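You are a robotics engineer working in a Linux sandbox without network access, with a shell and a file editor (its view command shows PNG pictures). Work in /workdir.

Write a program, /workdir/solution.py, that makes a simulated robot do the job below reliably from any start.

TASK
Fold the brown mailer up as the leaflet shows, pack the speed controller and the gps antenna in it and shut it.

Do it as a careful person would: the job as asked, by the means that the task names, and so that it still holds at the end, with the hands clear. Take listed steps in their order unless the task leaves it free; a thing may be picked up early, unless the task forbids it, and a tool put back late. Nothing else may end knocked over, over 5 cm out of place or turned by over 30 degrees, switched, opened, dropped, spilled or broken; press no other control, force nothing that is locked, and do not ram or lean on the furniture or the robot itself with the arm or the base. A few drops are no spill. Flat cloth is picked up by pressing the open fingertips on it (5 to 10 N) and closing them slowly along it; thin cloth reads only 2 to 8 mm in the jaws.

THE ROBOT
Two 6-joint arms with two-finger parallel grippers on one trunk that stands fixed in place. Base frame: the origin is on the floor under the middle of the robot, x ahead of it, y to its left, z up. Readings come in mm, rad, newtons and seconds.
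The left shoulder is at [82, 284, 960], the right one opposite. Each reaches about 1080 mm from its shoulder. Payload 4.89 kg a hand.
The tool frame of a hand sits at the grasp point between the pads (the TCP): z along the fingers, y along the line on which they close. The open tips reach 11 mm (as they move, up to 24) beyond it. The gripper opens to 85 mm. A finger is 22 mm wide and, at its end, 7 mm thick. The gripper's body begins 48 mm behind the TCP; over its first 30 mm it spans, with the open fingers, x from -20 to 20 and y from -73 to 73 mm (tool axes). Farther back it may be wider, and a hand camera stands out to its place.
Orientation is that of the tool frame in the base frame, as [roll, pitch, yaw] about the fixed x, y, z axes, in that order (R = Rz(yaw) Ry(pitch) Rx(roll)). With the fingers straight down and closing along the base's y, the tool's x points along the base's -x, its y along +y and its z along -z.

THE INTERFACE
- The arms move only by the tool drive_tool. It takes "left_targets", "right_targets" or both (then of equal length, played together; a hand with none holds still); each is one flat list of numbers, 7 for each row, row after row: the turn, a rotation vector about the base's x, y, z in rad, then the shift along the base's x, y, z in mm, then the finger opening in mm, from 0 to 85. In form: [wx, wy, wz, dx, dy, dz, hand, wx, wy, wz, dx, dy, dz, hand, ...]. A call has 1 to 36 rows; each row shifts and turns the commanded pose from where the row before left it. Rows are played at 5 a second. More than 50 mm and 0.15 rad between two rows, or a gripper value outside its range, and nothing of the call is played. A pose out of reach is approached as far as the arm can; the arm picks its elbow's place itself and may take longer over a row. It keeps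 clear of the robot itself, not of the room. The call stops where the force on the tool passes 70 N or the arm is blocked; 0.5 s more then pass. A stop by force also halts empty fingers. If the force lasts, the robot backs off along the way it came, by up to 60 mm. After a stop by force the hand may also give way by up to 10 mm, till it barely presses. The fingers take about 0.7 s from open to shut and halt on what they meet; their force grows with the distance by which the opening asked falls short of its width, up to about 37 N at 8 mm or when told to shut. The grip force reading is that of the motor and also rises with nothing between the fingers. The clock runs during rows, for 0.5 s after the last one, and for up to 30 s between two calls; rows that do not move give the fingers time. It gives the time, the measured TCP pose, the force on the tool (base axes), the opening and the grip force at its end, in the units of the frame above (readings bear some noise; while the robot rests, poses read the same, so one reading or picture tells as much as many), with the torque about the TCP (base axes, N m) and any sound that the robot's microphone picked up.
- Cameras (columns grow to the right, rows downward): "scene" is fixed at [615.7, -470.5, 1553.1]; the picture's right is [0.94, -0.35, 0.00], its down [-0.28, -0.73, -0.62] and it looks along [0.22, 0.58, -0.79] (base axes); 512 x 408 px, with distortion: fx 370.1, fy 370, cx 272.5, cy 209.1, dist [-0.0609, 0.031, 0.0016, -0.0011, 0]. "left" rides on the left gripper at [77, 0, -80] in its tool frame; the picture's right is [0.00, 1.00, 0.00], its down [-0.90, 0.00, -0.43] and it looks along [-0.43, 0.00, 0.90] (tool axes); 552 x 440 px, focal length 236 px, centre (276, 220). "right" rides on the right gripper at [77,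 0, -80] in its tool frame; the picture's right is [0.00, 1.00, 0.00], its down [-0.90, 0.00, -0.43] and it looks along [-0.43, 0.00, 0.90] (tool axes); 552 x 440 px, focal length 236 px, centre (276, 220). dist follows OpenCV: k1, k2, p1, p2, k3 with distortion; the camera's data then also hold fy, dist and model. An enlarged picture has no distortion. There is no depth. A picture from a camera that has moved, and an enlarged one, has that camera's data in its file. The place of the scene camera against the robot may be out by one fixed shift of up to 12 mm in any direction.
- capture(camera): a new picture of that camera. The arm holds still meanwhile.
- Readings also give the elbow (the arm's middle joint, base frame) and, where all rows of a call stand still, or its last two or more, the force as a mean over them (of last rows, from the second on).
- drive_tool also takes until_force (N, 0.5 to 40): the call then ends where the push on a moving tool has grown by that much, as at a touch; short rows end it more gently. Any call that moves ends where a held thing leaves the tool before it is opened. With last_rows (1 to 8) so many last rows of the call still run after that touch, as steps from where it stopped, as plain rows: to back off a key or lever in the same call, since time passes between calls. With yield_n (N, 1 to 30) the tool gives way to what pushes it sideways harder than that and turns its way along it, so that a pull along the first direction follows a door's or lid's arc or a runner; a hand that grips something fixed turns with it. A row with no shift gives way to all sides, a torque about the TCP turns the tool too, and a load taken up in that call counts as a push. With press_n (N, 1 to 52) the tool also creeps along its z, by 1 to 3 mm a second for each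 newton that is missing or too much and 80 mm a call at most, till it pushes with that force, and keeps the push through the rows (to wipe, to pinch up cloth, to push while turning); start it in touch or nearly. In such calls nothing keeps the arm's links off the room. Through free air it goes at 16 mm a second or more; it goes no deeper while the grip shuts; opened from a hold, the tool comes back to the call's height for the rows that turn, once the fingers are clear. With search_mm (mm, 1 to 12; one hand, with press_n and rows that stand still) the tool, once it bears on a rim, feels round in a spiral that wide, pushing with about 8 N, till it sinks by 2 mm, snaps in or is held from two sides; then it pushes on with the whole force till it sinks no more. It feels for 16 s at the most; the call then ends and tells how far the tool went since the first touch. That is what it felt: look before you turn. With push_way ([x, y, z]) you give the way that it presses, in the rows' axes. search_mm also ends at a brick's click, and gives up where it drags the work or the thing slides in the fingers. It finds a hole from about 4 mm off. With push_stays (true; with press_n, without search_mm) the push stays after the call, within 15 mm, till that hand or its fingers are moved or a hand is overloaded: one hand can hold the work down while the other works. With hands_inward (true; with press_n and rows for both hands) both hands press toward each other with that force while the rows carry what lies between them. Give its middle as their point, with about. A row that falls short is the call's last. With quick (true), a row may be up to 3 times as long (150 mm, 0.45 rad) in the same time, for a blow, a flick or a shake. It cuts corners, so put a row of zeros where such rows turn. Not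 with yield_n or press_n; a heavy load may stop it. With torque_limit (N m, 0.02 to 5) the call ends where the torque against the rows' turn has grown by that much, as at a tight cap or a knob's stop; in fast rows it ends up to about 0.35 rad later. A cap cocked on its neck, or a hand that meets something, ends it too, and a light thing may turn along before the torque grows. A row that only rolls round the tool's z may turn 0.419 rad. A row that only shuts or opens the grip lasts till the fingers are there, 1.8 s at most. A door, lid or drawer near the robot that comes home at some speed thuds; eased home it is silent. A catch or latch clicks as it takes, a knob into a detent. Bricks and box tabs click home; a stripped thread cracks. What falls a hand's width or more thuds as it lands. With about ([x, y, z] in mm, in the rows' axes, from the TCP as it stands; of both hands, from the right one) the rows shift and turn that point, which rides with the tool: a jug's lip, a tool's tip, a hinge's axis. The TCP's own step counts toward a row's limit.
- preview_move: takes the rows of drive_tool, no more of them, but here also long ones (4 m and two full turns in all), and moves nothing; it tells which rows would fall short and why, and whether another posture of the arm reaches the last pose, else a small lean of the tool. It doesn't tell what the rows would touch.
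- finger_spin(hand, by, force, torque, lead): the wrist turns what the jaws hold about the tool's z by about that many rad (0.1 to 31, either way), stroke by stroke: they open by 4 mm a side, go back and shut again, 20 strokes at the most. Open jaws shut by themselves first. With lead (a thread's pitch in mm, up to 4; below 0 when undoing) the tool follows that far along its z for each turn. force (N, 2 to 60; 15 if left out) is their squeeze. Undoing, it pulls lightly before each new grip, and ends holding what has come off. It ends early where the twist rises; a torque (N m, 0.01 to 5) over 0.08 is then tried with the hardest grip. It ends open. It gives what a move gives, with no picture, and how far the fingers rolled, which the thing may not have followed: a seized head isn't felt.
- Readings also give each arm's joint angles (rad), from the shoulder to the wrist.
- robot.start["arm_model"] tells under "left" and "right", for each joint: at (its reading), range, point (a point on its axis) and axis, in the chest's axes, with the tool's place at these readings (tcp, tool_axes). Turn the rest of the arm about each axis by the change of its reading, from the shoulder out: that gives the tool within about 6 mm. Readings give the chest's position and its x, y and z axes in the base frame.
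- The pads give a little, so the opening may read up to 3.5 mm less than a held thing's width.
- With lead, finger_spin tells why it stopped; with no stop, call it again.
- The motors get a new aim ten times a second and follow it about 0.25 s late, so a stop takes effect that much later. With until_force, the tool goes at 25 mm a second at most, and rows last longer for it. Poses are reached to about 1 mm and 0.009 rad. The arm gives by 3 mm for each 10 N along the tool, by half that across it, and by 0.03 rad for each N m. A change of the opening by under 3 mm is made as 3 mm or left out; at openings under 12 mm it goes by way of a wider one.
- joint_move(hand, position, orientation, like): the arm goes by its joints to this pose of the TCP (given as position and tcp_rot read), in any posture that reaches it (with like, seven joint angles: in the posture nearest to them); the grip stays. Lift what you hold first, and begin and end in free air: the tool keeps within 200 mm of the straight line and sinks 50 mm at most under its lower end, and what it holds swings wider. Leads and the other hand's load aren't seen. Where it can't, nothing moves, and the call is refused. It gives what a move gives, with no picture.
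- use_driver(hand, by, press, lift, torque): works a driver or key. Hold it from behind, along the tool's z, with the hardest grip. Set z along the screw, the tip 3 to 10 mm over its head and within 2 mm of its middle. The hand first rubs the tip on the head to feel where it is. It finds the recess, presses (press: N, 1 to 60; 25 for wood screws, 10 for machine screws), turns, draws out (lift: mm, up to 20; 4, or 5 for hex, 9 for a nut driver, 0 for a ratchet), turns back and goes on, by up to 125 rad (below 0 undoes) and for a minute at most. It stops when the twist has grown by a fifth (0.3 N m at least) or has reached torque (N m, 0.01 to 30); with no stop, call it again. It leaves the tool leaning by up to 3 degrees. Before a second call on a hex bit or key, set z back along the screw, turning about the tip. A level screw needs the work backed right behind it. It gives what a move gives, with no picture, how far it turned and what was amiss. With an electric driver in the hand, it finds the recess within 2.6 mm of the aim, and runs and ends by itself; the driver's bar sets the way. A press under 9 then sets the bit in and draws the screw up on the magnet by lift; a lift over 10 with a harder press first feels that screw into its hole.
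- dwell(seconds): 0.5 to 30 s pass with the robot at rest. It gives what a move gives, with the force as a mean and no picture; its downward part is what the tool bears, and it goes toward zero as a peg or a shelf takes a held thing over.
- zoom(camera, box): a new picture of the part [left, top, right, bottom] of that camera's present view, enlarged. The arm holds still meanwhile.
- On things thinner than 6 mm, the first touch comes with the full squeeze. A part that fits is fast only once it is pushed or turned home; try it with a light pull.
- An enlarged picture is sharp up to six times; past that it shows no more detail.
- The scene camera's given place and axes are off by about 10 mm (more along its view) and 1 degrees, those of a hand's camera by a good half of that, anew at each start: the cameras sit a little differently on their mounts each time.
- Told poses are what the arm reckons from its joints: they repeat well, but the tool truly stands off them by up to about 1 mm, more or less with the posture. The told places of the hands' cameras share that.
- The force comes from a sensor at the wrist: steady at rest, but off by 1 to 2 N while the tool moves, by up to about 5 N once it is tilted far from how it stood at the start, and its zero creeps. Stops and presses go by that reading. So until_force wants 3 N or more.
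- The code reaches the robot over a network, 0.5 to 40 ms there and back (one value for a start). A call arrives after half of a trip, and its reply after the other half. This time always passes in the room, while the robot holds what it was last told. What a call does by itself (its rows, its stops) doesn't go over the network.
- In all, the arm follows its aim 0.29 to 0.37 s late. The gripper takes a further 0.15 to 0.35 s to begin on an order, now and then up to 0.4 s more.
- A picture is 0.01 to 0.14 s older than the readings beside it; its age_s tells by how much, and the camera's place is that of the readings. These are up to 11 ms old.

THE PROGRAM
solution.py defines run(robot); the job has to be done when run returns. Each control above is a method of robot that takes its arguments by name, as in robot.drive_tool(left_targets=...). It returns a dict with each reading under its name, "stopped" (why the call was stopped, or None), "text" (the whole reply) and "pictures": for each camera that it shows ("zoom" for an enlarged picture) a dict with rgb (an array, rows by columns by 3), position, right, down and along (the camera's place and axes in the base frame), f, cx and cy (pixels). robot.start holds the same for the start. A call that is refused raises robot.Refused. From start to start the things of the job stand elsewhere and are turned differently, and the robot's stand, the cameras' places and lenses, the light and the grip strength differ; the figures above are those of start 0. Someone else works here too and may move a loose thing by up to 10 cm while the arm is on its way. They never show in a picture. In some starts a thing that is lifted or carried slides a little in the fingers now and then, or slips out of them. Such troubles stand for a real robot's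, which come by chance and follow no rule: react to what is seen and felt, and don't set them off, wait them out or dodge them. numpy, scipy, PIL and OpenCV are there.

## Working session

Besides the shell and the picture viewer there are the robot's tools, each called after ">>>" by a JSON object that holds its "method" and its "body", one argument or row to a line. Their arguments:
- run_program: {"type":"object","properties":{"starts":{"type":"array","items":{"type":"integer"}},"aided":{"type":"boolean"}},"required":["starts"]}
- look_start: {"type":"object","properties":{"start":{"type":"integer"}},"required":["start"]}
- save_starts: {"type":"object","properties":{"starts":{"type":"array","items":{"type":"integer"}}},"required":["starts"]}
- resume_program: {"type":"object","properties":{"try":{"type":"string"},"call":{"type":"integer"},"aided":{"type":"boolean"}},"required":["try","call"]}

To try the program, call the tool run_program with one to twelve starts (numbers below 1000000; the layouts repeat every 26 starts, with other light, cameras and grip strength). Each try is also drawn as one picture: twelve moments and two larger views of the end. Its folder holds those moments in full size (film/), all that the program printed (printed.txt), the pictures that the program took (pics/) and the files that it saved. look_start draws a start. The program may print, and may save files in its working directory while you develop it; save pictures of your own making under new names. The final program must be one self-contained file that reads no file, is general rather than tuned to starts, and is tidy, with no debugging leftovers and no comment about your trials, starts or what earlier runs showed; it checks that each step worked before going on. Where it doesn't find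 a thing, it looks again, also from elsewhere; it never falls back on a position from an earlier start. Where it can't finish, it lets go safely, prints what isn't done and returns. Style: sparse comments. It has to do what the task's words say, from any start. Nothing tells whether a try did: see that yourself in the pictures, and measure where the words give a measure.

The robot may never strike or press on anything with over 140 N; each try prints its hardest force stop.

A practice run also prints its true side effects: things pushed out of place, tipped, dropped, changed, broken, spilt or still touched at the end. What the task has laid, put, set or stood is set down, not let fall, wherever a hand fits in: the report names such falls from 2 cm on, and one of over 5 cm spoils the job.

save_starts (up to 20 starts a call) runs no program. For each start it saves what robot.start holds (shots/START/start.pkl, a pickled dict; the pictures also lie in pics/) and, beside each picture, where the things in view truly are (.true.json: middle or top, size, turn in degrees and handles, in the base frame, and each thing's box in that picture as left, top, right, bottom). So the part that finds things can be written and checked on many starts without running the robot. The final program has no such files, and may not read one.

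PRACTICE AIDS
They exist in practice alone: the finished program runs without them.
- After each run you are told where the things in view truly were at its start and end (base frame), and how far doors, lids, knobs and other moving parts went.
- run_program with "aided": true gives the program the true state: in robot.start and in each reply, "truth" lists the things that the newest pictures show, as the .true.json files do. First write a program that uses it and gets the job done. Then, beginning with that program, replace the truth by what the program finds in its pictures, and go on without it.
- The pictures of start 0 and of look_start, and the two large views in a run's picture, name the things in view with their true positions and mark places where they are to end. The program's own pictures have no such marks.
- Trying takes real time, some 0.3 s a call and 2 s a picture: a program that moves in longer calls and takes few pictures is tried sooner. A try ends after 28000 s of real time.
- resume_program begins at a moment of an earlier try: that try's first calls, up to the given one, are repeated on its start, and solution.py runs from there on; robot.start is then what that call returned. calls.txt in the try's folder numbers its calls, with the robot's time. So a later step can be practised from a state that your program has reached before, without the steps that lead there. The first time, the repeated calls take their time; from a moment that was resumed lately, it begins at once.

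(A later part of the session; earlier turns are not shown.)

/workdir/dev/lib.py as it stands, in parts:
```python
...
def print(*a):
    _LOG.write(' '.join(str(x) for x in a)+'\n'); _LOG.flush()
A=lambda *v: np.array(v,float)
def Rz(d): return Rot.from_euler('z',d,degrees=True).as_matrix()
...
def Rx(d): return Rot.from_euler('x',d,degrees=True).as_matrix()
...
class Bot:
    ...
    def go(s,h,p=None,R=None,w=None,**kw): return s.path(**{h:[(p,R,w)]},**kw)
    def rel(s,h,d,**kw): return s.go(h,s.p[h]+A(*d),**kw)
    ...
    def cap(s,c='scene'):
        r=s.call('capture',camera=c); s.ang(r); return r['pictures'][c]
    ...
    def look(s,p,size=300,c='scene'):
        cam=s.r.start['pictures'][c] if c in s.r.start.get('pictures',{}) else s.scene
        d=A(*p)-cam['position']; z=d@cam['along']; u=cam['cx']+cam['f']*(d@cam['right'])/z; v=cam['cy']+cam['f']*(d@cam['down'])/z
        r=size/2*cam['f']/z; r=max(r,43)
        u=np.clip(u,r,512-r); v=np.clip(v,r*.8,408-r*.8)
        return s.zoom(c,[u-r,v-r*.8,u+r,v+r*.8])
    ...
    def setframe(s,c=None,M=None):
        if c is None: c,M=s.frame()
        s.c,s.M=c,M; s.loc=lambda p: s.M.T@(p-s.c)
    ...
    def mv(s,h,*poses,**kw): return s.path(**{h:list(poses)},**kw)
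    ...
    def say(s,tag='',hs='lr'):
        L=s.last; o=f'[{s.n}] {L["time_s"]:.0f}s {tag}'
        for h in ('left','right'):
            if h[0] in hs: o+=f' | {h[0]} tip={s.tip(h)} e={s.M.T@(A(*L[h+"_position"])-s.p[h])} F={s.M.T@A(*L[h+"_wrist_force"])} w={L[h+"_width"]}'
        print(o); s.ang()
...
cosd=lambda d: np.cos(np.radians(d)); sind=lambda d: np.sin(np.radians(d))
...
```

```bash
cd /workdir; cat dev/geo.py; cat dev/vis.py; cat dev/b.sh dev/l.sh; cat dev/e6.py; ls shots/21 shots/21/pics; cat shots/21/pics/*scene*.true.json | head -150
```

```text
import numpy as np, cv2
from scipy.spatial.transform import Rotation as Rot
A=lambda *v: np.array(v,float)
def rot(ax,d): return Rot.from_rotvec(np.radians(d)*A(*ax)).as_matrix()
PAN={'base':(None,None,None,[(-83.3,-51.5),(83.3,-51.5),(83.3,51.5),(-83.3,51.5)]),
'FW':('base',(0,-51.5),(-1,0,0),[(-80,-51.5),(-80,-109.5),(80,-109.5),(80,-51.5)]),
'BW':('base',(0,51.5),(1,0,0),[(-80,51.5),(80,51.5),(80,110.4),(-80,110.4)]),
'LID':('BW',(0,110.4),(1,0,0),[(-72,110.4),(72,110.4),(72,210.2),(-72,210.2)]),
'TF':('LID',(0,210.2),(1,0,0),[(-67,210.2),(67,210.2),(67,244),(62,255),(51,260),(-51,260),(-62,255),(-67,244)])}
for c,s in (('r',1),('l',-1)):
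    m=lambda L:[(s*x,y) for x,y in L]; ax=(0,-s,0)
    ear=[(80,54.5),(122,54.5),(126,58),(126,92),(102,107),(80,108)]
    PAN[c+'fe']=('FW',(s*80,0),ax,m([(x,-y) for x,y in ear])); PAN[c+'be']=('BW',(s*80,0),ax,m(ear))
    PAN[c+'ow']=('base',(s*83.3,0),ax,m([(83.3,-52),(142.3,-52),(142.3,52),(83.3,52)]))
    PAN[c+'wt']=(c+'ow',(s*142.3,0),ax,m([(142.3,-48),(149,-48),(149,48),(142.3,48)]))
    PAN[c+'iw']=(c+'wt',(s*149,0),ax,m([(149,-48),(204,-45),(204,45),(149,48)]))
    PAN[c+'w']=('LID',(s*72,0),ax,m([(72,111),(80,113),(97,123),(110,137),(120,153),(120,183),(72,200)]))
def frames(ang,c=A(0,0,0),M=np.eye(3)):
    F={}
    for n,(par,pv,ax,poly) in PAN.items():
        if par is None: F[n]=(M,A(*c)); continue
        R0,t0=F[par]; R=rot(ax,ang.get(n,0)); p=A(*pv,1.5)
        F[n]=(R0@R,t0+R0@(p-R@p))
    return F
def polys(ang,c=A(0,0,0),M=np.eye(3)):
    return {n:np.array([(x,y,1.5) for x,y in PAN[n][3]])@R.T+t for n,(R,t) in frames(ang,c,M).items()}
_S={}
for n,v in PAN.items():
    P=np.array(v[3],np.float32); g=np.stack(np.meshgrid(np.arange(-210,211,4.),np.arange(-112,262,4.)),-1).reshape(-1,2)
    g=g[[cv2.pointPolygonTest(P,(float(a),float(b)),False)>=0 for a,b in g]]
    e=np.vstack([np.linspace(P[i-1],P[i],int(np.linalg.norm(P[i-1]-P[i])/2)+2) for i in range(len(P))])
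    g=np.vstack([g,e]); _S[n]=np.c_[g,np.full(len(g),1.5)]
def cloud(ang,c=A(0,0,0),M=np.eye(3)): return {n:_S[n]@R.T+t for n,(R,t) in frames(ang,c,M).items()}
def tiplen(w): return 11+np.sqrt(57.5**2-(37-(85.4-w)/2)**2)-44
def hand_parts(w):
    "(name, centre, axes, half sizes) in the tool frame"
    t=tiplen(w); I=np.eye(3); out=[]
    def bar(n,a,b,hx,ht):
        a,b=A(0,*a),A(0,*b); d=b-a; L=np.linalg.norm(d); z=d/L
        out.append((n,(a+b)/2,np.c_[A(1,0,0),np.cross(z,A(1,0,0)),z],A(hx,ht,L/2+ht*.6)))
    for s,k in ((1,'+'),(-1,'-')):
        out.append(('pad'+k,A(0,s*(w/2+3.6),t-18.75),I,A(11,3.6,18.75)))
        out.append(('back'+k,A(0,s*(w/2+10.2),t-26),I,A(8,3.2,19)))
        j=(s*(w/2+7.5),t-44.5); k2=(s*(w/2+25.5),t-51)
        d=np.clip((85.4-w)/85.4,0,1); el=(s*(30.6+31.7*np.cos(np.radians(-6.8+46*d))),-83.5+31.7*np.sin(np.radians(-6.8+46*d)))
        bar('inner'+k,(s*13.2,-77.5),j,19.5,5.5); bar('foll'+k,j,k2,13.5,6); bar('coup'+k,k2,el,13.5,6); bar('drv'+k,el,(s*30.6,-83.5),10,6)
    out.append(('palm',A(0,0,-75),I,A(30,25,12))); out.append(('body',A(0,0,-100),I,A(33,42,18)))
    out.append(('cyl',A(0,0,-190),I,A(39,39,105)))
    out.append(('cam',A(84,0,-95),rot((0,1,0),-25.5),A(16,16,16))); out.append(('stalk',A(54,0,-112),rot((0,1,0),-25.5),A(24,7,7)))
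    out.append(('plug',A(-48,0,-108),I,A(12,18,28)))
    return out
def sdf_parts(P,pose):
    p,R,w=pose; Q=(P-p)@R; o={}
    for n,c,ax,h in hand_parts(w):
        q=np.abs((Q-c)@ax)
        q=np.c_[np.hypot(q[:,0],q[:,1])-h[0],q[:,2]-h[2]] if n=='cyl' else q-h
        o[n]=np.linalg.norm(np.maximum(q,0),axis=1)+np.minimum(q.max(1),0)
    return o
_C=np.array([(i,j,k) for i in (-1,1) for j in (-1,1) for k in (-1,1)],float)
_G=np.array([(i,j,k) for i in np.linspace(-1,1,5) for j in np.linspace(-1,1,5) for k in np.linspace(-1,1,7) if max(abs(i),abs(j),abs(k))==1])
def part_pts(n,c,ax,h,dense=True):
    if n=='cyl': return c+np.array([(h[0]*np.cos(a),h[0]*np.sin(a),z) for a in np.linspace(0,6.283,16,endpoint=False) for z in np.linspace(-h[2],h[2],12 if dense else 2)])
    return c+((_G if dense else _C)*h)@ax.T
def hand_pts(pose): 
    p,R,w=pose; return {q[0]:part_pts(*q)@R.T+p for q in hand_parts(w)}
def clear(pose,ang,c=A(0,0,0),M=np.eye(3),lim=4):
    out=[]
    for n,P in cloud(ang,c,M).items():
        for k,d in sdf_parts(P,pose).items():
            if d.min()-1.5<lim: out.append((round(float(d.min()-1.5),1),n,k))
    for k,P in hand_pts(pose).items():
        if P[:,2].min()-c[2]<lim: out.append((round(float(P[:,2].min()-c[2]),1),'table',k))
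    return sorted(out)
def hand_gap(a,b):
    return min((round(float(d.min()),1),n,k) for n,P in hand_pts(a).items() for k,d in sdf_parts(P,b).items())
def ik(h,p,R):
    "joint angles (q1,q2,q4,q5,q6,q7) in the start posture's branch; None if out of reach; also points"
    if h=='right':
        S=np.diag([1.,-1,1]); r=ik('left',S@p,S@R@S)
        return r and (r[0],[S@x for x in r[1]])
    B=A(60,420,960); z=R[:,2]; W=p-242*z; d=W-B; rr=np.hypot(d[0],d[1])
    psi=np.arctan2(d[1],d[0])+np.arcsin(134/rr); er=A(np.cos(psi),np.sin(psi),0); el=A(-np.sin(psi),np.cos(psi),0); ez=A(0,0,1)
    beta=np.arctan2(-z@er,-z@ez); a=er*np.cos(beta)-ez*np.sin(beta); n=-ez*np.cos(beta)-er*np.sin(beta)
    q6=np.pi/2+np.arctan2(np.cross(n,z)@a,n@z)
    V=d-100*a; x,y=V@er,V@ez; c4=(x*x+y*y-425**2-392**2)/(2*425*392)
    if c4>1: return None
    q4=np.arccos(c4); q2=np.arctan2(x,y)-np.arctan2(392*np.sin(q4),425+392*c4)
    q7=np.arctan2(np.cross(-a,R[:,0])@-z,-a@R[:,0])
    E=B+425*(np.sin(q2)*er+np.cos(q2)*ez); W1=B+x*er+y*ez
    return A(-psi,q2,q4,q2+q4-beta,q6,q7),[B-138*el,E-138*el,E-7*el,W1-7*el,W1-134*el,W]
def render(views,size=420):
    "views: list of (ang,[poses],(azimuth,elevation),label) in the mailer frame"
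    ims=[]
    for ang,poses,(az,el),label in views:
        im=np.full((size,size,3),235,np.uint8); V=rot((1,0,0),el-90)@rot((0,0,1),-az); sc=size/470
        it=[]
        for n,P in polys(ang).items():
            it+= [((P@V.T)[:,2].mean(),P@V.T,(120,165,205))]
        for i,(p,R,w) in enumerate(poses):
            for q in hand_parts(w):
                Q=(part_pts(*q,dense=False)@R.T+p)@V.T; it.append((Q[:,2].mean(),Q,((200,120,90),(90,170,90))[i%2]))
        for _,Q,col in sorted(it,key=lambda t:t[0]):
            uv=cv2.convexHull(np.c_[size/2+Q[:,0]*sc,size*.72-Q[:,1]*sc].astype(np.int32))
            o=im.copy(); cv2.fillPoly(o,[uv],col); im=cv2.addWeighted(o,.6,im,.4,0); cv2.polylines(im,[uv],True,(40,40,40),1)
        cv2.putText(im,str(label),(4,14),0,.45,(0,0,200)); ims.append(im)
    while len(ims)%4: ims.append(ims[0]*0)
    cv2.imwrite('/workdir/tmp/g.png',np.vstack([np.hstack(ims[i:i+4]) for i in range(0,len(ims),4)]))
import numpy as np, cv2, json, pickle
from PIL import Image
def loadpic(f):
    c=json.load(open(f.replace('.png','.json'))); c={k:(np.array(v) if isinstance(v,list) else v) for k,v in c.items()}
    c['rgb']=np.array(Image.open(f).convert('RGB')); return c
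def project(c,P):
    d=np.asarray(P,float)-c['position']; z=d@c['along']; x=d@c['right']/z; y=d@c['down']/z
    if 'dist' in c:
        k1,k2,p1,p2,k3=c['dist']; r2=x*x+y*y; g=1+k1*r2+k2*r2**2+k3*r2**3
        x,y=x*g+2*p1*x*y+p2*(r2+2*x*x), y*g+p1*(r2+2*y*y)+2*p2*x*y
    uv=np.stack([c['cx']+c['f']*x,c['cy']+c.get('fy',c['f'])*y],-1); uv[z<=0]=-1e4
    return uv
def rect(c,o,ex,ey,nx,ny):
    j,i=np.meshgrid(np.arange(nx),np.arange(ny))
    P=np.array(o)+j[...,None]*np.array(ex)+i[...,None]*np.array(ey)
    uv=project(c,P).astype(np.float32)
    return cv2.remap(c['rgb'],uv[...,0],uv[...,1],cv2.INTER_CUBIC)
#!/bin/bash
cd /workdir; cat dev/lib.py "$@" > solution.py; python3 -c "import ast;ast.parse(open('solution.py').read())"
#!/bin/bash
cd /workdir; d=$(ls -dt runs/* | head -1); echo $d; f=$(find $d -name log.txt); cat $f | cut -c1-260; tail -5 $d/printed.txt; date +%H:%M:%S
def run(robot):
    b=Bot(robot); b.scene=b.cap(); b.setframe(); E=642
    b.rel('left',(0,0,100)); b.go('left',A(600,400,950))
    def P(a,r=28,w=0,up=0,spin=90):
        return b.P((25,-51.5-r*cosd(a),1.5+r*sind(a)+up),spin,90-a,-90,w)
    b.mv('right',b.P((100,-200,120),90,45,-90,30),P(0,90,30,up=20),P(0,80,30),P(0,30,30))
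    b.mv('right',P(0,28,0),P(0,28,0)); b.say('pinch','r')
    b.setframe(A(E+2,0,740),Rz(-90))
    b.mv('right',P(0,up=1),*[P(x,up=1) for x in range(5,131,5)],*[P(x,up=1) for x in range(125,69,-5)]); b.say('FW','r')
    b.mv('right',P(70,28,30,1),P(70,28,30,1),P(70,75,30,1),P(45,100,36),P(0,110,36,10)); b.say('off','r')
    b.setframe()
    b.mv('left',b.P((-40,35,100),0,25,180),b.P((-40,35,9),0,25,180)); hold(b,'left',15); b.say()
    def Q(y,z,w): return b.P((25,y,z),90,90,-90,w)
    b.mv('right',Q(-90,10,36),Q(-12,10,36),step=10); b.say('pushed')
    b.mv('right',*[Q(-12,2+8*w/36,w) for w in (30,24,18,12,6,0,0,0)]); b.say('clamped')
    b.rel('left',(0,0,100)); b.go('left',A(600,400,950)); b.look(b.c,300)
    c0=b.c; M0=b.M; p,R,w=Q(-12,2,0); p=M0.T@(p-c0); R=M0.T@R; k=A(0,51.5,1.5)
    def T(a,g=0,up=1):
        M=M0@Rz(g)@Rx(-a)
        return (c0+M0@k+A(0,0,up)+M@(p-k),M@R,0)
    b.mv('right',*[T(a) for a in range(5,91,5)]); b.say('90','r'); b.look(b.c,400)
    b.mv('right',*[T(90,g) for g in range(-5,-76,-5)],*[T(a,-75) for a in range(95,151,5)]); b.say('150','r'); b.look(b.c,400)
    b.mv('right',T(155,-75)); b.say('155','r')
    b.mv('right',T(160,-75)); b.say('160','r')
    b.mv('right',*[T(a,-75) for a in range(155,89,-5)],*[T(90,g) for g in range(-70,1,5)],*[T(a) for a in range(85,-1,-5)]); b.say('back','r'); b.look(b.c,400)
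shots/21:
pics
start.pkl

shots/21/pics:
000_left.json
000_left.png
000_left.true.json
000_right.json
000_right.png
000_right.true.json
000_scene.json
000_scene.png
000_scene.true.json
{"time_s": 0.0, "things": [{"name": "brown mailer", "centre": [763.0, -111.0, 741.0], "size": [166.0, 103.0, 3.0], "yaw": -99.0, "tilt": 0, "foot_top_z": [740.0, 743.0], "box": [233, 199, 305, 264]}, {"name": "speed controller", "centre": [878.0, 175.0, 748.0], "size": [79.0, 38.0, 16.0], "yaw": -142.0, "tilt": 0, "foot_top_z": [740.0, 756.0], "box": [226, 133, 247, 155]}, {"name": "brown mailer inside", "top": [767.0, -112.0, 743.0], "size": [122.0, 76.0], "yaw": -99.0}, {"name": "gps antenna", "centre": [714.0, -391.0, 748.0], "size": [52.0, 52.0, 16.0], "yaw": 34.0, "tilt": 0, "foot_top_z": [740.0, 756.0], "box": [320, 309, 346, 335]}]}
```

View /workdir/start0/pics/000_scene.png

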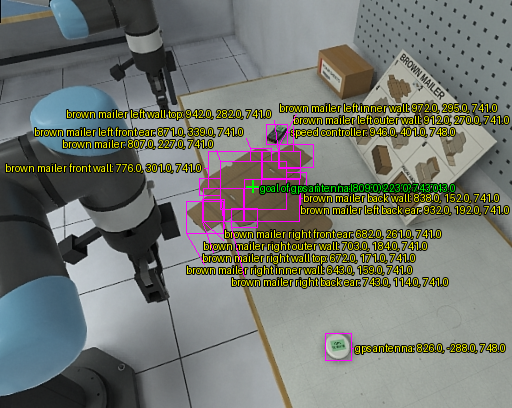

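```bash
cd /workdir; ls runs; ls runs/014*; ls runs/014*/pics runs/014*/film; cat runs/014*/log.txt | cut -c1-240; ls runs/001*/pics; ls tmp
```

```text
003_start21
004_start21
005_start21
006_start21
007_start21
008_start21
009_start21
010_start21
011_start21
012_start21
013_start21
014_start21
calls.txt
film
film.png
log.txt
pics
printed.txt
solution.py
runs/014_start21/film:
00_48s.png
01_49s.png
02_59s.png
03_68s.png
04_74s.png
05_79s.png
06_79s.png
07_85s.png
08_94s.png
09_100s.png
10_110s.png
11_113s.png

runs/014_start21/pics:
042_scene.json
042_scene.png
061_zoom.json
061_zoom.png
064_zoom.json
064_zoom.png
067_zoom.json
067_zoom.png
073_zoom.json
073_zoom.png
      ([711.0, -52.0, 741.0], -101.0, 0)  ?
[5] 60s pinch | r tip=[ 24.6 -79.6   1.5] e=[-0.3 -0.2  0.1] F=[-2.3 -3.  -2.5] w=2.9
      ([711.0, -52.0, 742.0], -101.0, 0)  ?
[7] 70s FW | r tip=[ 25.2 -61.   29.3] e=[0.1 0.1 0.6] F=[-0.3 -0.1 -0.4] w=2.9
      ([644.0, -1.0, 742.0], -90.0, 0) FW=70 ?
  NOTE 8 right hand out of reach, approached as far as the arm can: row 15 (row 15: the arm would meet the robot's body; short by 9.0 mm and 0.087 rad)
[8] 74s off | r tip=[  25.1 -156.7   17.8] e=[0. 0. 0.] F=[-3.5 -2.1 -0.8] w=35.9
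      ([644.0, 0.0, 742.0], -90.0, 0) FW=62 ?
[10] 79s  | l tip=[-39.4  32.8   3.3] e=[0. 0. 0.] F=[-2.3 -4.9 14.3] w=0.0 | r tip=[  25.1 -157.1   17.8] e=[-0.  -0.4  0. ] F=[-3.6 -2.  -1.7] w=35.9
      ([645.0, -1.0, 741.0], -90.0, 0) FW=62 ?
[11] 82s pushed | l tip=[-39.4  34.9   3.2] e=[ 0.   1.9 -0.1] F=[-0.2  2.9 13.7] w=0.0 | r tip=[ 25.4 -13.9  10.7] e=[ 0.4 -1.8  0.5] F=[-2.9 -8.7  0.3] w=36.9
      ([652.0, -3.0, 741.0], -86.0, 0) rfe=-2 FW=136 lfe=-2 ?
[12] 85s clamped | l tip=[-39.5  35.    3.2] e=[-0.1  2.  -0.1] F=[-0.4  1.6 14.7] w=0.0 | r tip=[ 25.2 -13.7   6.4] e=[ 0.2 -2.   4.1] F=[-3.9 -9.5  9.7] w=13.3
      ([652.0, -3.0, 741.0], -86.0, 0) rfe=-71 FW=159 lfe=-71 ?
      ([652.0, -3.0, 742.0], -86.0, 0) rfe=-78 FW=161 lfe=-78 ?
[16] 94s 90 | r tip=[23.7 55.3 77.5] e=[-1.5  2.3 11.8] F=[-4.1  4.8 20.4] w=14.8
      ([699.0, -3.0, 792.0], -86.0, 81) rfe=-79 FW=162 row=3 lfe=-79 BW=81 ?
      ([699.0, -3.0, 792.0], -86.0, 81) rfe=-79 FW=162 row=3 lfe=-79 BW=81 ?
[18] 100s 150 | r tip=[57.3 40.7 46.7] e=[-2.1 -0.8 12.7] F=[ -5.6 -11.1  37.9] w=12.0
      ([699.0, -30.0, 779.0], -165.0, 150) rfe=-78 FW=161 lfe=-78 rbe=-9 low=-12 BW=139 LID=12 ?
      ([699.0, -30.0, 779.0], -165.0, 150) rfe=-78 FW=160 lfe=-78 rbe=-9 low=-12 BW=139 LID=12 ?
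[20] 101s 155 | r tip=[60.1 42.  47.8] e=[-1.8 -0.4 18.8] F=[ -8.  -15.6  57.4] w=12.5
      ([699.0, -32.0, 781.0], -165.0, 153) rfe=-78 FW=161 lfe=-78 rbe=-6 low=-12 BW=137 LID=17 ?
  NOTE 21 stops so far: 1, the hardest at 70 N stopped in row 1 (right hand): the force on the tool passed its limit at 70 N (the readings are from after the stop); the commanded pose is now the measured one
[21] 102s 160 | r tip=[61.5 43.4 49.9] e=[0. 0. 0.] F=[ 0.1 -1.7 12.3] w=12.5
      ([701.0, -33.0, 785.0], -165.0, 157) rfe=-77 FW=161 lfe=-77 rbe=-1 low=-12 BW=134 LID=23 TF=1 ?
  NOTE 22 stops so far: 1, the hardest at 70 N
  NOTE 23 stops so far: 1, the hardest at 70 N
[23] 113s back | r tip=[ 23.9 -13.7   7.6] e=[-1.1 -2.   4.1] F=[ -2.7 -10.7  23.6] w=15.1
      ([642.0, -4.0, 742.0], -90.0, 2) rfe=-79 FW=162 row=1 lfe=-79 rbe=1 BW=66 LID=5 ?
      ([642.0, -4.0, 742.0], -90.0, 2) rfe=-79 FW=162 row=1 lfe=-79 rbe=1 BW=66 LID=5 ?
a.png
b.png
g.png
g.py
m.py
mont.py
r.py
scenes0.png
scenes1.png
scenes2.png
t.pyls: cannot access 'runs/001*/pics': No such file or directory
```

View /workdir/runs/014_start21/film.png

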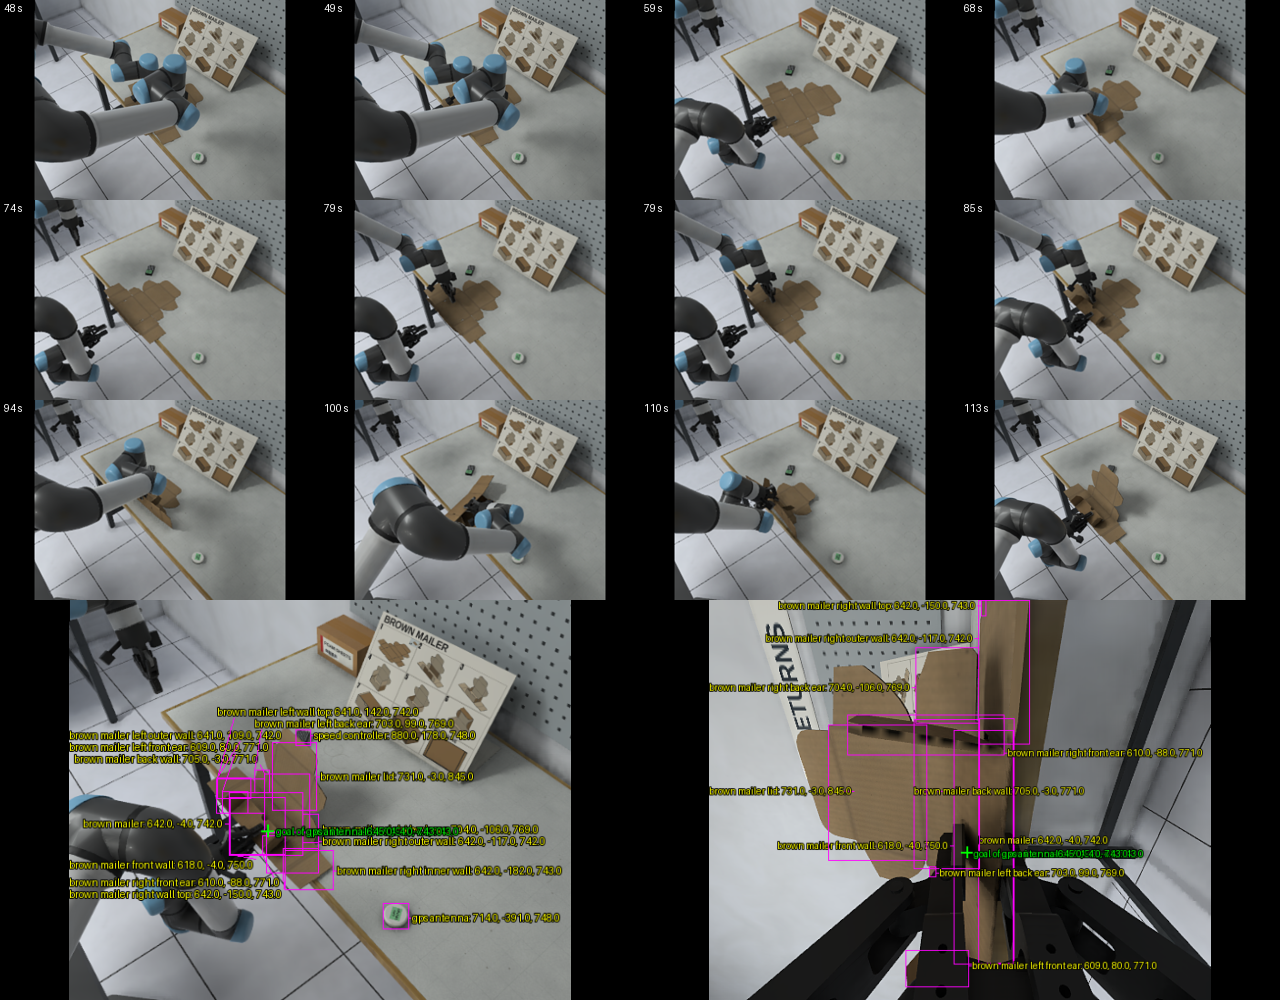

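```bash
cd /workdir; ls pics; cat tmp/mont.py; ls runs/003*/pics; cat runs/003*/solution.py | tail -20
```

```text
import sys
from PIL import Image, ImageDraw
out=sys.argv[1]; n=int(sys.argv[2]); fs=sys.argv[3:]
ims=[Image.open(f).convert('RGB') for f in fs]
W=max(i.width for i in ims);H=max(i.height for i in ims)
o=Image.new('RGB',(W*n,H*((len(ims)+n-1)//n)))
for i,im in enumerate(ims):
    ImageDraw.Draw(im).text((4,4),fs[i].split('/')[-1],fill=(255,0,0))
    o.paste(im,((i%n)*W,(i//n)*H))
o.save(out)
000_left.json
000_left.png
000_right.json
000_right.png
000_scene.json
000_scene.png
001_zoom.json
001_zoom.png
002_zoom.json
002_zoom.png
003_scene.json
003_scene.png
import numpy as np
def run(robot):
    r=robot.zoom(camera='scene', box=[280,10,460,190])
    print(r['text'], {k:v for k,v in r['pictures']['zoom'].items() if k!='rgb'}, r['pictures']['zoom']['rgb'].shape)
    r=robot.zoom(camera='scene', box=[180,160,380,310])
    r=robot.capture(camera='scene')
    print(r.keys()); print(r['text'])
    for t in r.get('truth',[]): print(t)
    print(dir(robot))
```

```bash
cd /workdir; python3 -c "
from PIL import Image
im=Image.open('runs/003_start21/pics/001_zoom.png'); print(im.size); im.resize((im.width*2,im.height*2),Image.LANCZOS).save('tmp/a.png')"; cat runs/003_start21/printed.txt | head -80 | cut -c1-600; cat runs/014_start21/printed.txt | head
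```

```text
(512, 410)
2.23 times; it has an f, cx and cy of its own {'position': array([ 289.5, -720.8, 1737. ]), 'right': array([ 0.7866, -0.6175,  0.    ]), 'down': array([-0.4637, -0.5906, -0.6605]), 'along': array([ 0.4079,  0.5195, -0.7508]), 'f': 1194.3, 'cx': 34.8, 'cy': 452.1, 'age_s': 0.03} (410, 512, 3)
dict_keys(['stopped', 'text', 'taken', 'truth', 'pictures'])
taken
{'name': 'brown mailer', 'centre': [763.0, -111.0, 741.0], 'size': [166.0, 103.0, 3.0], 'yaw': -99.0, 'tilt': 0, 'foot_top_z': [740.0, 743.0]}
{'name': 'speed controller', 'centre': [878.0, 175.0, 748.0], 'size': [79.0, 38.0, 16.0], 'yaw': -142.0, 'tilt': 0, 'foot_top_z': [740.0, 756.0]}
{'name': 'brown mailer inside', 'top': [767.0, -112.0, 743.0], 'size': [122.0, 76.0], 'yaw': -99.0}
{'name': 'gps antenna', 'centre': [714.0, -391.0, 748.0], 'size': [52.0, 52.0, 16.0], 'yaw': 34.0, 'tilt': 0, 'foot_top_z': [740.0, 756.0]}
['Refused', '__class__', '__delattr__', '__dict__', '__dir__', '__doc__', '__eq__', '__firstlineno__', '__format__', '__ge__', '__getattr__', '__getattribute__', '__getstate__', '__gt__', '__hash__', '__init__', '__init_subclass__', '__le__', '__lt__', '__module__', '__ne__', '__new__', '__reduce__', '__reduce_ex__', '__repr__', '__setattr__', '__sizeof__', '__static_attributes__', '__str__', '__subclasshook__', '__weakref__', '_answer', '_n', 'start']
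```

View /workdir/tmp/a.png

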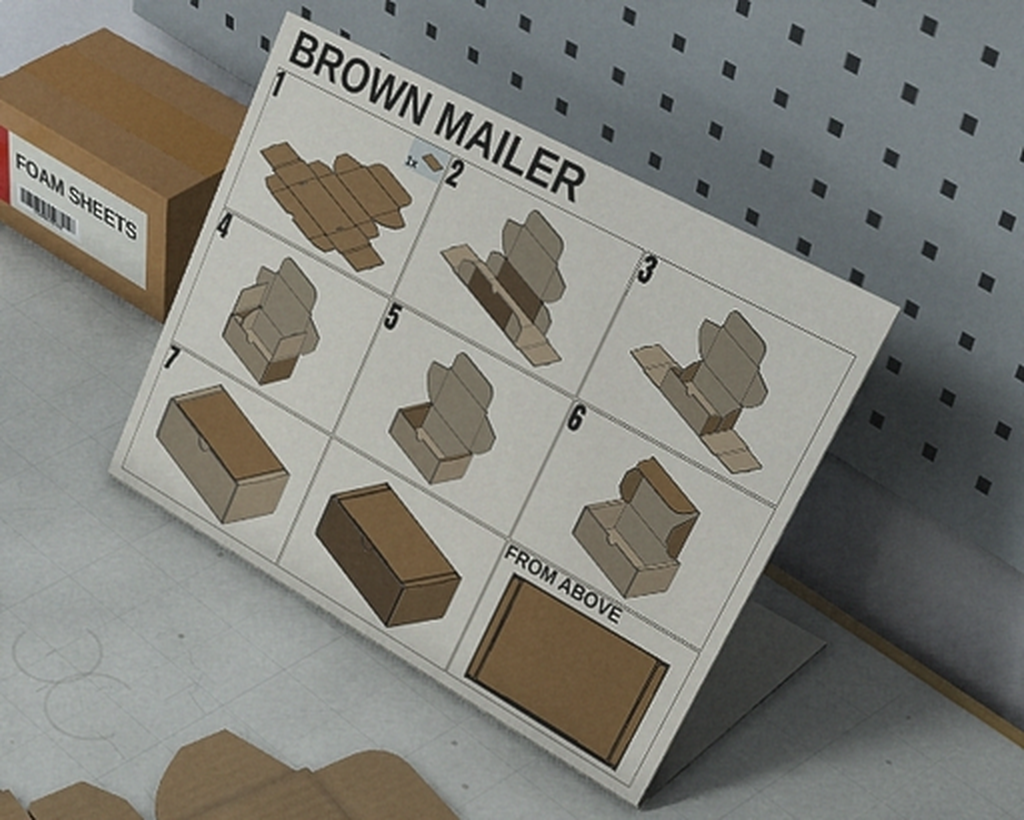

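```bash
cd /workdir; cat > dev/e7.py <<'EOF'
def run(robot):
    b=Bot(robot); b.scene=b.cap(); b.setframe(); E=642
    b.rel('left',(0,0,100)); b.go('left',A(600,400,950))
    def P(a,r=28,w=0,up=0,spin=90):
        return b.P((0,-51.5-r*cosd(a),1.5+r*sind(a)+up),spin,90-a,-90,w)
    def tq(): print('    tq',b.M.T@A(*b.last['right_ft_torque'])*100)
    b.mv('right',b.P((100,-200,120),90,45,-90,30),P(0,90,30,up=20),P(0,80,30),P(0,20,30))
    b.mv('right',P(0,18,0),P(0,18,0)); b.say('pinch','r')
    b.setframe(A(E+15,0,740),Rz(-90))
    b.mv('right',P(0,18,up=1),*[P(x,18,up=1) for x in range(5,141,5)]); b.say('FW','r')
    b.mv('right',P(145,18,up=1)); b.say('FW','r')
    b.mv('right',P(150,18,up=1)); b.say('FW','r')
    b.mv('right',*[P(x,18,up=1) for x in range(145,-1,-5)]); b.say('FW back','r')
    b.mv('right',P(0,18,14),P(0,18,14)); b.say('open','r')
    for r in (-8,-14,-20): b.mv('right',P(0,r,14),step=10); b.say('in','r')
    b.mv('right',P(0,-20,0),P(0,-20,0)); b.say('deep','r')
    b.setframe()
    c0=b.c; M0=b.M; p=M0.T@(b.p['right']-c0); R=M0.T@b.R['right']; k=A(0,51.5,1.5)
    def T(a,g=0,up=2):
        M=M0@Rz(g)@Rx(-a)
        return (c0+M0@k+A(0,0,up)+M@(p-k),M@R,0)
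    b.mv('right',*[T(a) for a in range(5,31,5)]); b.say('30','r')
    b.mv('right',*[T(a) for a in range(35,91,5)]); b.say('90','r'); b.look(b.c,400)
    b.mv('right',*[T(90,g) for g in range(-5,-76,-5)],*[T(a,-75) for a in range(95,141,5)]); b.say('140','r'); b.look(b.c,400)
    b.mv('right',T(150,-75)); b.say('150','r')
    b.mv('right',*[T(a,-75) for a in range(145,89,-5)],*[T(90,g) for g in range(-70,1,5)],*[T(a,0,1) for a in range(85,-1,-5)]); b.say('back','r')
    b.mv('right',P(0,-20,30),P(0,-20,30),P(0,30,30),P(0,70,50,15),P(0,80,60,30)); b.say('off','r'); b.look(b.c,400)
EOF
dev/b.sh dev/e7.py
```

```text
(no output)
```

>>> {"method": "resume_program", "body": {
  "try": "012_start21",
  "call": 30,
  "aided": true
}}

```text
start 21: the program ran to its end; ended at 106 s after 24 calls; force stops 0; side effects: none; picture: runs/015_start21/film.png
truly, at the start (base frame, mm): brown mailer middle [763.0, -111.0, 741.0], turned -99.0 degrees; speed controller middle [878.0, 175.0, 748.0], turned -142.0 degrees; brown mailer inside top [767.0, -112.0, 743.0], turned -99.0 degrees; gps antenna middle [714.0, -391.0, 748.0], turned 34.0 degrees
truly, at the end (base frame, mm): brown mailer middle [607.0, -1.0, 746.0], turned -92.0 degrees; speed controller middle [880.0, 178.0, 748.0], turned -141.0 degrees; brown mailer inside top [611.0, -1.0, 748.0], turned -92.0 degrees; gps antenna middle [714.0, -391.0, 748.0], turned 34.0 degrees; brown mailer front wall middle [536.0, 2.0, 772.0], turned to 40.9 degrees (shut 90.0, open 0.0); brown mailer right front ear middle [530.0, -100.0, 770.0], turned to -7.6 degrees (shut 90.0, open 0.0); brown mailer left front ear middle [538.0, 104.0, 770.0], turned to -7.6 degrees (shut 90.0, open 0.0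); brown mailer right outer wall middle [603.0, -113.0, 746.0], turned to 0.0 degrees (shut 90.0, open 0.0); brown mailer left outer wall middle [611.0, 112.0, 746.0], turned to 0.0 degrees (shut 90.0, open 0.0); brown mailer right wall top middle [602.0, -146.0, 747.0], turned to 0.0 degrees (shut 90.0, open 0.0); brown mailer left wall top middle [612.0, 145.0, 746.0], turned to 0.0 degrees (shut 90.0, open 0.0); brown mailer back wall middle [688.0, -3.0, 742.0], turned to 6.6 degrees (shut 90.0, open 0.0); brown mailer right inner wall middle [600.0, -178.0, 747.0], turned to 0.0 degrees (shut 90.0, open 0.0); brown mailer right back ear middle [682.0, -106.0, 742.0], turned to 0.2 degrees (shut 90.0, open 0.0); brown mailer left inner wall middle [613.0, 177.0, 747.0], turned to 0.0 degrees (shut 90.0, open 0.0); brown mailer left back ear middle [690.0, 99.0, 742.0], turned to 0.2 degrees (shut 90.0, open 0.0)
truly, parts that move: brown mailer front wall turns from 90 (shut) to 0 (open) degrees: 0.2 at the start, -0.5 to 145.2 on the way, 40.9 at the end; brown mailer back wall turns from 90 (shut) to 0 (open) degrees: 0 at the start, -1.7 to 26.7 on the way, 6.6 at the end; brown mailer right outer wall turns from 90 (shut) to 0 (open) degrees: 0.1 at the start, 0 to 3.4 on the way, 0 at the end; brown mailer left outer wall turns from 90 (shut) to 0 (open) degrees: 0.1 at the start, 0 to 3.2 on the way, 0 at the end; brown mailer right front ear turns from 90 (shut) to 0 (open) degrees: 0 at the start, -17.6 to 0.2 on the way, -7.6 at the end; brown mailer left front ear turns from 90 (shut) to 0 (open) degrees: 0.2 at the start, -17.6 to 0.4 on the way, -7.6 at the end; brown mailer right back ear turns from 90 (shut) to 0 (open) degrees: 0 at the start, 0 to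 0.2 on the way, 0.2 at the end; brown mailer left back ear turns from 90 (shut) to 0 (open) degrees: 0.3 at the start, 0.2 to 0.3 on the way, 0.2 at the end
```

```bash
cd /workdir; dev/l.sh
```

```text
runs/015_start21
      ([711.0, -52.0, 741.0], -101.0, 0)  ?
[5] 61s pinch | r tip=[  0.1 -84.    1. ] e=[  0.3 -14.6  -0.3] F=[  3.2 -41.5  -0.3] w=2.9
      ([710.0, -52.0, 742.0], -101.0, 0)  ?
[6] 68s FW | r tip=[  0.8 -37.4  21. ] e=[0.7 0.6 6.9] F=[ 3.6  0.1 14.7] w=3.1
      ([647.0, -1.0, 741.0], -90.0, 0) rfe=-6 FW=140 lfe=-6 ?
[7] 69s FW | r tip=[ -0.2 -35.   19.8] e=[-0.2  1.8  7.1] F=[-0.1  4.6 12.6] w=3.1
      ([649.0, 0.0, 741.0], -90.0, 0) rfe=-13 FW=144 lfe=-13 ?
  NOTE 8 right hand out of reach, approached as far as the arm can: row 1 (row 1: joint 3 at its end (1 is at the shoulder); short by 4.0 mm and 0.07 rad)
[8] 70s FW | r tip=[  0.7 -37.5  19. ] e=[0. 0. 0.] F=[ 0.   5.  12.9] w=2.9
      ([646.0, -1.0, 741.0], -90.0, 0) rfe=-18 FW=145 lfe=-18 ?
[9] 76s FW back | r tip=[ -0.5 -69.5  -4. ] e=[-0.5 -0.1 -6.4] F=[-3.3 -2.3 -1.9] w=2.9
      ([649.0, 1.0, 777.0], -90.0, 53) rfe=-8 FW=53 lfe=-8 BW=-2 ?
[10] 78s open | r tip=[ -0.7 -69.4  -4.8] e=[-0.7  0.1 -6.3] F=[-3.4 -2.8 -0.9] w=14.0
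      ([646.0, 1.0, 756.0], -90.0, 40) rfe=-8 FW=58 lfe=-8 BW=-2 ?
[11] 79s in | r tip=[ -0.3 -43.7  -4.7] e=[-0.3 -0.2 -6.2] F=[-3.2 -3.1 -0.9] w=14.0
      ([652.0, 1.0, 766.0], -90.0, 47) rfe=-8 FW=61 lfe=-8 BW=-2 ?
[12] 80s in | r tip=[ -0.1 -37.5  -4.6] e=[-0.1 -0.  -6.1] F=[-3.7 -3.5 -1.3] w=14.0
      ([653.0, 1.0, 767.0], -90.0, 47) rfe=-8 FW=60 lfe=-8 BW=-1 ?
[13] 81s in | r tip=[ -0.3 -32.5  -4.4] e=[-0.3 -1.  -5.9] F=[-2.7 -4.1 -1.3] w=14.0
      ([653.0, 1.0, 768.0], -90.0, 48) rfe=-8 FW=61 lfe=-8 BW=-2 ?
[14] 82s deep | r tip=[ -0.5 -32.2  -3.3] e=[-0.5 -0.9 -4.9] F=[-2.8 -5.9  1.9] w=4.7
      ([664.0, 1.0, 762.0], -90.0, 32) rfe=-8 FW=35 lfe=-8 ?
[15] 84s 30 | r tip=[  0.8 -26.4  42.1] e=[-0.3 -0.1 -6.4] F=[-2.4 -0.9 -2.3] w=3.6
      ([684.0, 1.0, 775.0], -90.0, 10) rfe=-8 FW=21 lfe=-8 BW=2 ?
[16] 87s 90 | r tip=[ 1.  51.1 87. ] e=[-0.1 -0.5 -6.4] F=[ 0.7 -1.  -0.2] w=2.9
      ([763.0, 1.0, 808.0], -90.0, 21) rfe=-8 FW=69 lfe=-8 BW=4 LID=4 ?
      ([763.0, 1.0, 808.0], -90.0, 21) rfe=-8 FW=69 lfe=-8 BW=4 ?LID
[18] 93s 140 | r tip=[66.7 68.5 56.1] e=[-0.3  0.1 -4.9] F=[0.2 0.5 4.5] w=3.1
      ([745.0, -108.0, 771.0], -165.0, 28) rfe=-8 FW=111 lfe=-8 BW=23 ?LID
      ([745.0, -108.0, 771.0], -165.0, 28) rfe=-8 FW=111 lfe=-8 BW=23 ?LID
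[20] 94s 150 | r tip=[74.5 72.3 49.4] e=[-1.3  1.4  1.6] F=[-6.5 -3.3 21.9] w=3.1
      ([748.0, -116.0, 765.0], -165.0, 27) rfe=-8 FW=120 row=3 lfe=-8 low=3 BW=27 ?LID
[22] 104s back | r tip=[  1.  -39.6   0.4] e=[-0.2 -1.2 -2.5] F=[-3.6 -4.   9.9] w=2.9
      ([672.0, 1.0, 766.0], -91.0, 30) rfe=-8 FW=29 lfe=-8 low=1 BW=8 ?LID
[23] 106s off | r tip=[  -0.4 -132.    24.7] e=[-0.4 -0.6 -6.7] F=[-3.1 -1.7 -1.9] w=59.5
      ([607.0, -1.0, 746.0], -92.0, 5) rfe=-8 FW=41 lfe=-8 BW=7 ?LID
      ([607.0, -1.0, 746.0], -92.0, 5) rfe=-8 FW=41 lfe=-8 BW=7 ?LID
14:48:02
```

```bash
cd /workdir
cat > dev/e8.py <<'EOF'
def run(robot):
    b=Bot(robot); b.scene=b.cap(); b.setframe(); E=630
    b.rel('left',(0,0,100)); b.go('left',A(600,400,950))
    def P(a,r=28,w=0,up=0,spin=90):
        return b.P((25,-51.5-r*cosd(a),1.5+r*sind(a)+up),spin,90-a,-90,w)
    b.mv('right',b.P((100,-200,120),90,45,-90,30),P(0,90,30,up=20),P(0,80,30),P(0,34,30))
    b.mv('right',P(0,32,0),P(0,32,0)); b.say('pinch','r')
    b.setframe(A(E+20,0,740),Rz(-90))
    b.mv('right',P(0,32),P(0,32,14),P(0,32,14)); b.say('open','r')
    for r in (-8,-14,-20): b.mv('right',P(0,r,14),step=10); b.say('in','r')
    b.mv('right',P(0,-20,0),P(0,-20,0)); b.say('deep','r'); b.look(b.c,300); b.cap('right')
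    b.setframe()
    c0=b.c; M0=b.M; p=M0.T@(b.p['right']-c0); R=M0.T@b.R['right']; k=A(0,51.5,1.5)
    def T(a,g=0,up=2):
        M=M0@Rz(g)@Rx(-a)
        return (c0+M0@k+A(0,0,up)+M@(p-k),M@R,0)
    b.mv('right',*[T(a) for a in range(5,31,5)]); b.say('30','r')
    b.mv('right',*[T(a) for a in range(35,91,5)]); b.say('90','r'); b.look(b.c,400)
    b.mv('right',*[T(90,g) for g in range(-5,-76,-5)],*[T(a,-75) for a in range(95,141,5)]); b.say('140','r'); b.look(b.c,400)
    b.mv('right',T(147,-75)); b.say('147','r')
    b.mv('right',*[T(a,-75) for a in range(145,89,-5)],*[T(90,g) for g in range(-70,1,5)],*[T(a,0,1) for a in range(85,-1,-5)]); b.say('back','r')
    b.mv('right',P(0,-20,14),P(0,-20,14)); b.say('open','r')
    b.mv('right',P(0,20,14),P(0,20,0),P(0,20,0)); b.say('regrip','r'); b.setframe()
    b.mv('right',*[P(x,20,up=1) for x in range(5,121,5)]); b.say('FW','r')
    for x in (125,130,135,140): b.mv('right',P(x,20,up=1)); b.say('FW','r')
    b.look(b.c,400)
    b.mv('right',*[P(x,20,up=0) for x in range(135,89,-5)]); b.say('FW','r'); b.look(b.c,400)
EOF
dev/b.sh dev/e8.py
```

```text
(no output)
```

>>> {"method": "resume_program", "body": {
  "try": "012_start21",
  "call": 30,
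  "aided": true
}}

```text
start 21: the program ran to its end; ended at 104 s after 30 calls; force stops 0; side effects: rp mailer front is still touched; picture: runs/016_start21/film.png
truly, at the start (base frame, mm): brown mailer middle [763.0, -111.0, 741.0], turned -99.0 degrees; speed controller middle [878.0, 175.0, 748.0], turned -142.0 degrees; brown mailer inside top [767.0, -112.0, 743.0], turned -99.0 degrees; gps antenna middle [714.0, -391.0, 748.0], turned 34.0 degrees
truly, at the end (base frame, mm): brown mailer middle [660.0, -9.0, 750.0], turned -88.0 degrees; brown mailer inside top [664.0, -9.0, 752.0], turned -88.0 degrees; gps antenna middle [714.0, -391.0, 748.0], turned 34.0 degrees; brown mailer front wall middle [611.0, -11.0, 766.0], turned to 104.8 degrees (shut 90.0, open 0.0); brown mailer right front ear middle [613.0, -113.0, 765.0], turned to -1.1 degrees (shut 90.0, open 0.0); brown mailer right outer wall middle [663.0, -122.0, 751.0], turned to 0.2 degrees (shut 90.0, open 0.0); brown mailer back wall middle [719.0, -7.0, 791.0], turned to 58.1 degrees (shut 90.0, open 0.0); brown mailer left front ear middle [607.0, 92.0, 764.0], turned to -1.1 degrees (shut 90.0, open 0.0); brown mailer right back ear middle [721.0, -110.0, 791.0], turned to 0.2 degrees (shut 90.0, open 0.0); brown mailer right wall top middle [664.0, -155.0, 751.0], turned to 0.0 degrees (shut 90.0, open 0.0); brown mailer left outer wall middle [657.0, 104.0, 749.0], turned to 0.0 degrees (shut 90.0, open 0.0); brown mailer lid middle [742.0, -6.0, 867.0], turned to -0.8 degrees (shut 90.0, open 0.0); brown mailer left back ear middle [716.0, 95.0, 789.0], turned to 0.0 degrees (shut 90.0, open 0.0); brown mailer right inner wall middle [665.0, -187.0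, 751.0], turned to 0.0 degrees (shut 90.0, open 0.0); brown mailer right lid wing middle [745.0, -100.0, 868.0], turned to 0.3 degrees (shut 90.0, open 0.0); brown mailer left wall top middle [656.0, 137.0, 749.0], turned to 0.0 degrees (shut 90.0, open 0.0)
truly, parts that move: brown mailer front wall turns from 90 (shut) to 0 (open) degrees: 0.2 at the start, -0.5 to 139.2 on the way, 104.8 at the end; brown mailer back wall turns from 90 (shut) to 0 (open) degrees: 0 at the start, -0.1 to 139 on the way, 58.1 at the end; brown mailer right outer wall turns from 90 (shut) to 0 (open) degrees: 0.1 at the start, -0.6 to 0.7 on the way, 0.2 at the end; brown mailer left outer wall turns from 90 (shut) to 0 (open) degrees: 0.1 at the start, -0.9 to 0.2 on the way, 0 at the end; brown mailer right front ear turns from 90 (shut) to 0 (open) degrees: 0 at the start, -4.4 to 0.1 on the way, -1.1 at the end; brown mailer left front ear turns from 90 (shut) to 0 (open) degrees: 0.2 at the start, -4.4 to 0.2 on the way, -1.1 at the end; brown mailer right back ear turns from 90 (shut) to 0 (open) degrees: 0 at the start, -4.1 to 0.2 on the way, 0.2 at the end; brown mailer left back ear turns from 90 (shut) to 0 (open) degrees: 0.3 at the start, -3.6 to 0.3 on the way, 0 at the end
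```

```bash
cd /workdir; dev/l.sh
```

```text
runs/016_start21
      ([711.0, -52.0, 741.0], -101.0, 0)  ?
[5] 60s pinch | r tip=[ 24.9 -82.9   1.6] e=[-0.1  0.5  0.2] F=[-2.2 -3.3 -2.4] w=2.9
      ([710.0, -52.0, 742.0], -101.0, 0)  ?
[6] 62s open | r tip=[ 24.7 -83.    1.9] e=[-0.4  0.5  0.5] F=[-2.9 -1.5 -1.6] w=14.0
      ([653.0, -5.0, 742.0], -90.0, 0)  ?
[7] 64s in | r tip=[ 25.  -43.    1.1] e=[-0.   0.5 -0.3] F=[-3.2 -2.1 -1.3] w=14.0
      ([653.0, -5.0, 742.0], -90.0, 0)  ?
[8] 65s in | r tip=[ 24.5 -37.5   1.1] e=[-0.4 -0.  -0.3] F=[-3.5 -2.3 -0.9] w=14.0
      ([653.0, -5.0, 742.0], -90.0, 0)  ?
[9] 66s in | r tip=[ 25.4 -31.1   1.6] e=[0.4 0.4 0.2] F=[-3.  -2.7 -1.5] w=14.0
      ([656.0, -5.0, 742.0], -90.0, 0)  ?
[10] 67s deep | r tip=[ 25.2 -31.3   1.7] e=[0.3 0.1 0.3] F=[-3.4 -2.7 -1.5] w=2.9
      ([656.0, -5.0, 742.0], -90.0, 0)  ?
      ([656.0, -5.0, 742.0], -90.0, 0)  ?
      ([656.0, -5.0, 742.0], -90.0, 0)  ?
[13] 69s 30 | r tip=[ 20.  -25.   48.7] e=[0.1 0.2 0.5] F=[-2.5 -1.4 -0.1] w=3.6
      ([666.0, -5.0, 773.0], -90.0, 25) FW=5 BW=15 ?
[14] 72s 90 | r tip=[20.5 51.6 93.1] e=[0.5 0.1 0.7] F=[ 0.6 -0.   1.7] w=3.1
      ([710.0, -5.0, 795.0], -90.0, 87) FW=3 BW=85 LID=2 ?
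      ([710.0, -5.0, 795.0], -90.0, 87) FW=3 BW=85 LID=2 ?
[16] 78s 140 | r tip=[71.8 50.6 63.1] e=[0.9 0.9 2.3] F=[0.  0.8 7.2] w=2.9
      ([719.0, -43.0, 779.0], -165.0, 141) rbe=-1 BW=136 lbe=-1 LID=5 ?
      ([719.0, -43.0, 779.0], -165.0, 141) rbe=-1 BW=136 lbe=-1 LID=5 ?
[18] 79s 147 | r tip=[78.8 52.9 58.4] e=[1.8 1.5 6.1] F=[ 4.2 -3.4 17.7] w=2.9
      ([720.0, -47.0, 779.0], -165.0, 149) row=-1 rbe=-4 low=-1 BW=139 lbe=-4 LID=9 ?
[20] 89s back | r tip=[ 19.6 -37.3   2.7] e=[-0.4  0.1  0.2] F=[-3.7 -2.1 -1.8] w=2.9
      ([657.0, -4.0, 743.0], -90.0, 0) BW=60 ?
[21] 91s open | r tip=[ 24.9 -31.6   1.9] e=[-0.1 -0.1  0.4] F=[-3.4 -2.4 -1.3] w=14.0
      ([662.0, -5.0, 742.0], -88.0, 0) BW=60 ?
[22] 92s regrip | r tip=[ 25.1 -71.3   2. ] e=[0.1 0.1 0.5] F=[-3.7 -1.8 -0.8] w=2.9
      ([662.0, -6.0, 742.0], -88.0, 0) BW=60 ?
[23] 98s FW | r tip=[ 25.6 -42.2  24.1] e=[ 0.6 -0.6  4.4] F=[1.3 1.  6.6] w=2.9
      ([658.0, -10.0, 742.0], -88.0, 1) FW=121 BW=61 ?
[24] 99s FW | r tip=[ 25.6 -40.8  22.8] e=[ 0.7 -0.6  3.9] F=[ 0.6 -0.5  7. ] w=2.9
      ([657.0, -10.0, 742.0], -88.0, 2) FW=127 BW=61 ?
[25] 100s FW | r tip=[ 25.9 -39.4  21.9] e=[ 1.  -0.5  4. ] F=[2.1 0.4 5.9] w=2.9
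      ([657.0, -10.0, 742.0], -88.0, 0) FW=130 BW=60 ?
[26] 100s FW | r tip=[ 25.7 -37.9  20.5] e=[ 0.8 -0.4  3.8] F=[ 1.8 -0.5  6.7] w=2.9
      ([656.0, -10.0, 741.0], -88.0, 0) rfe=-1 FW=135 lfe=-1 BW=54 LID=-1 ?
[27] 101s FW | r tip=[ 25.4 -36.2  19.4] e=[0.5 0.  4.2] F=[2.2 0.8 3.7] w=2.9
      ([657.0, -10.0, 742.0], -88.0, 0) rfe=-4 FW=139 lfe=-4 BW=46 LID=-1 ?
      ([657.0, -10.0, 741.0], -88.0, 0) rfe=-4 FW=139 lfe=-4 BW=46 LID=-1 ?
[29] 104s FW | r tip=[ 25.1 -51.6  23.6] e=[ 0.  -0.2  2.2] F=[ 1.  -0.   3.4] w=2.9
      ([660.0, -9.0, 750.0], -88.0, 15) rfe=-1 FW=105 lfe=-1 BW=58 LID=-1 ?
      ([660.0, -9.0, 750.0], -88.0, 15) rfe=-1 FW=105 lfe=-1 BW=58 LID=-1 ?
14:51:54
```

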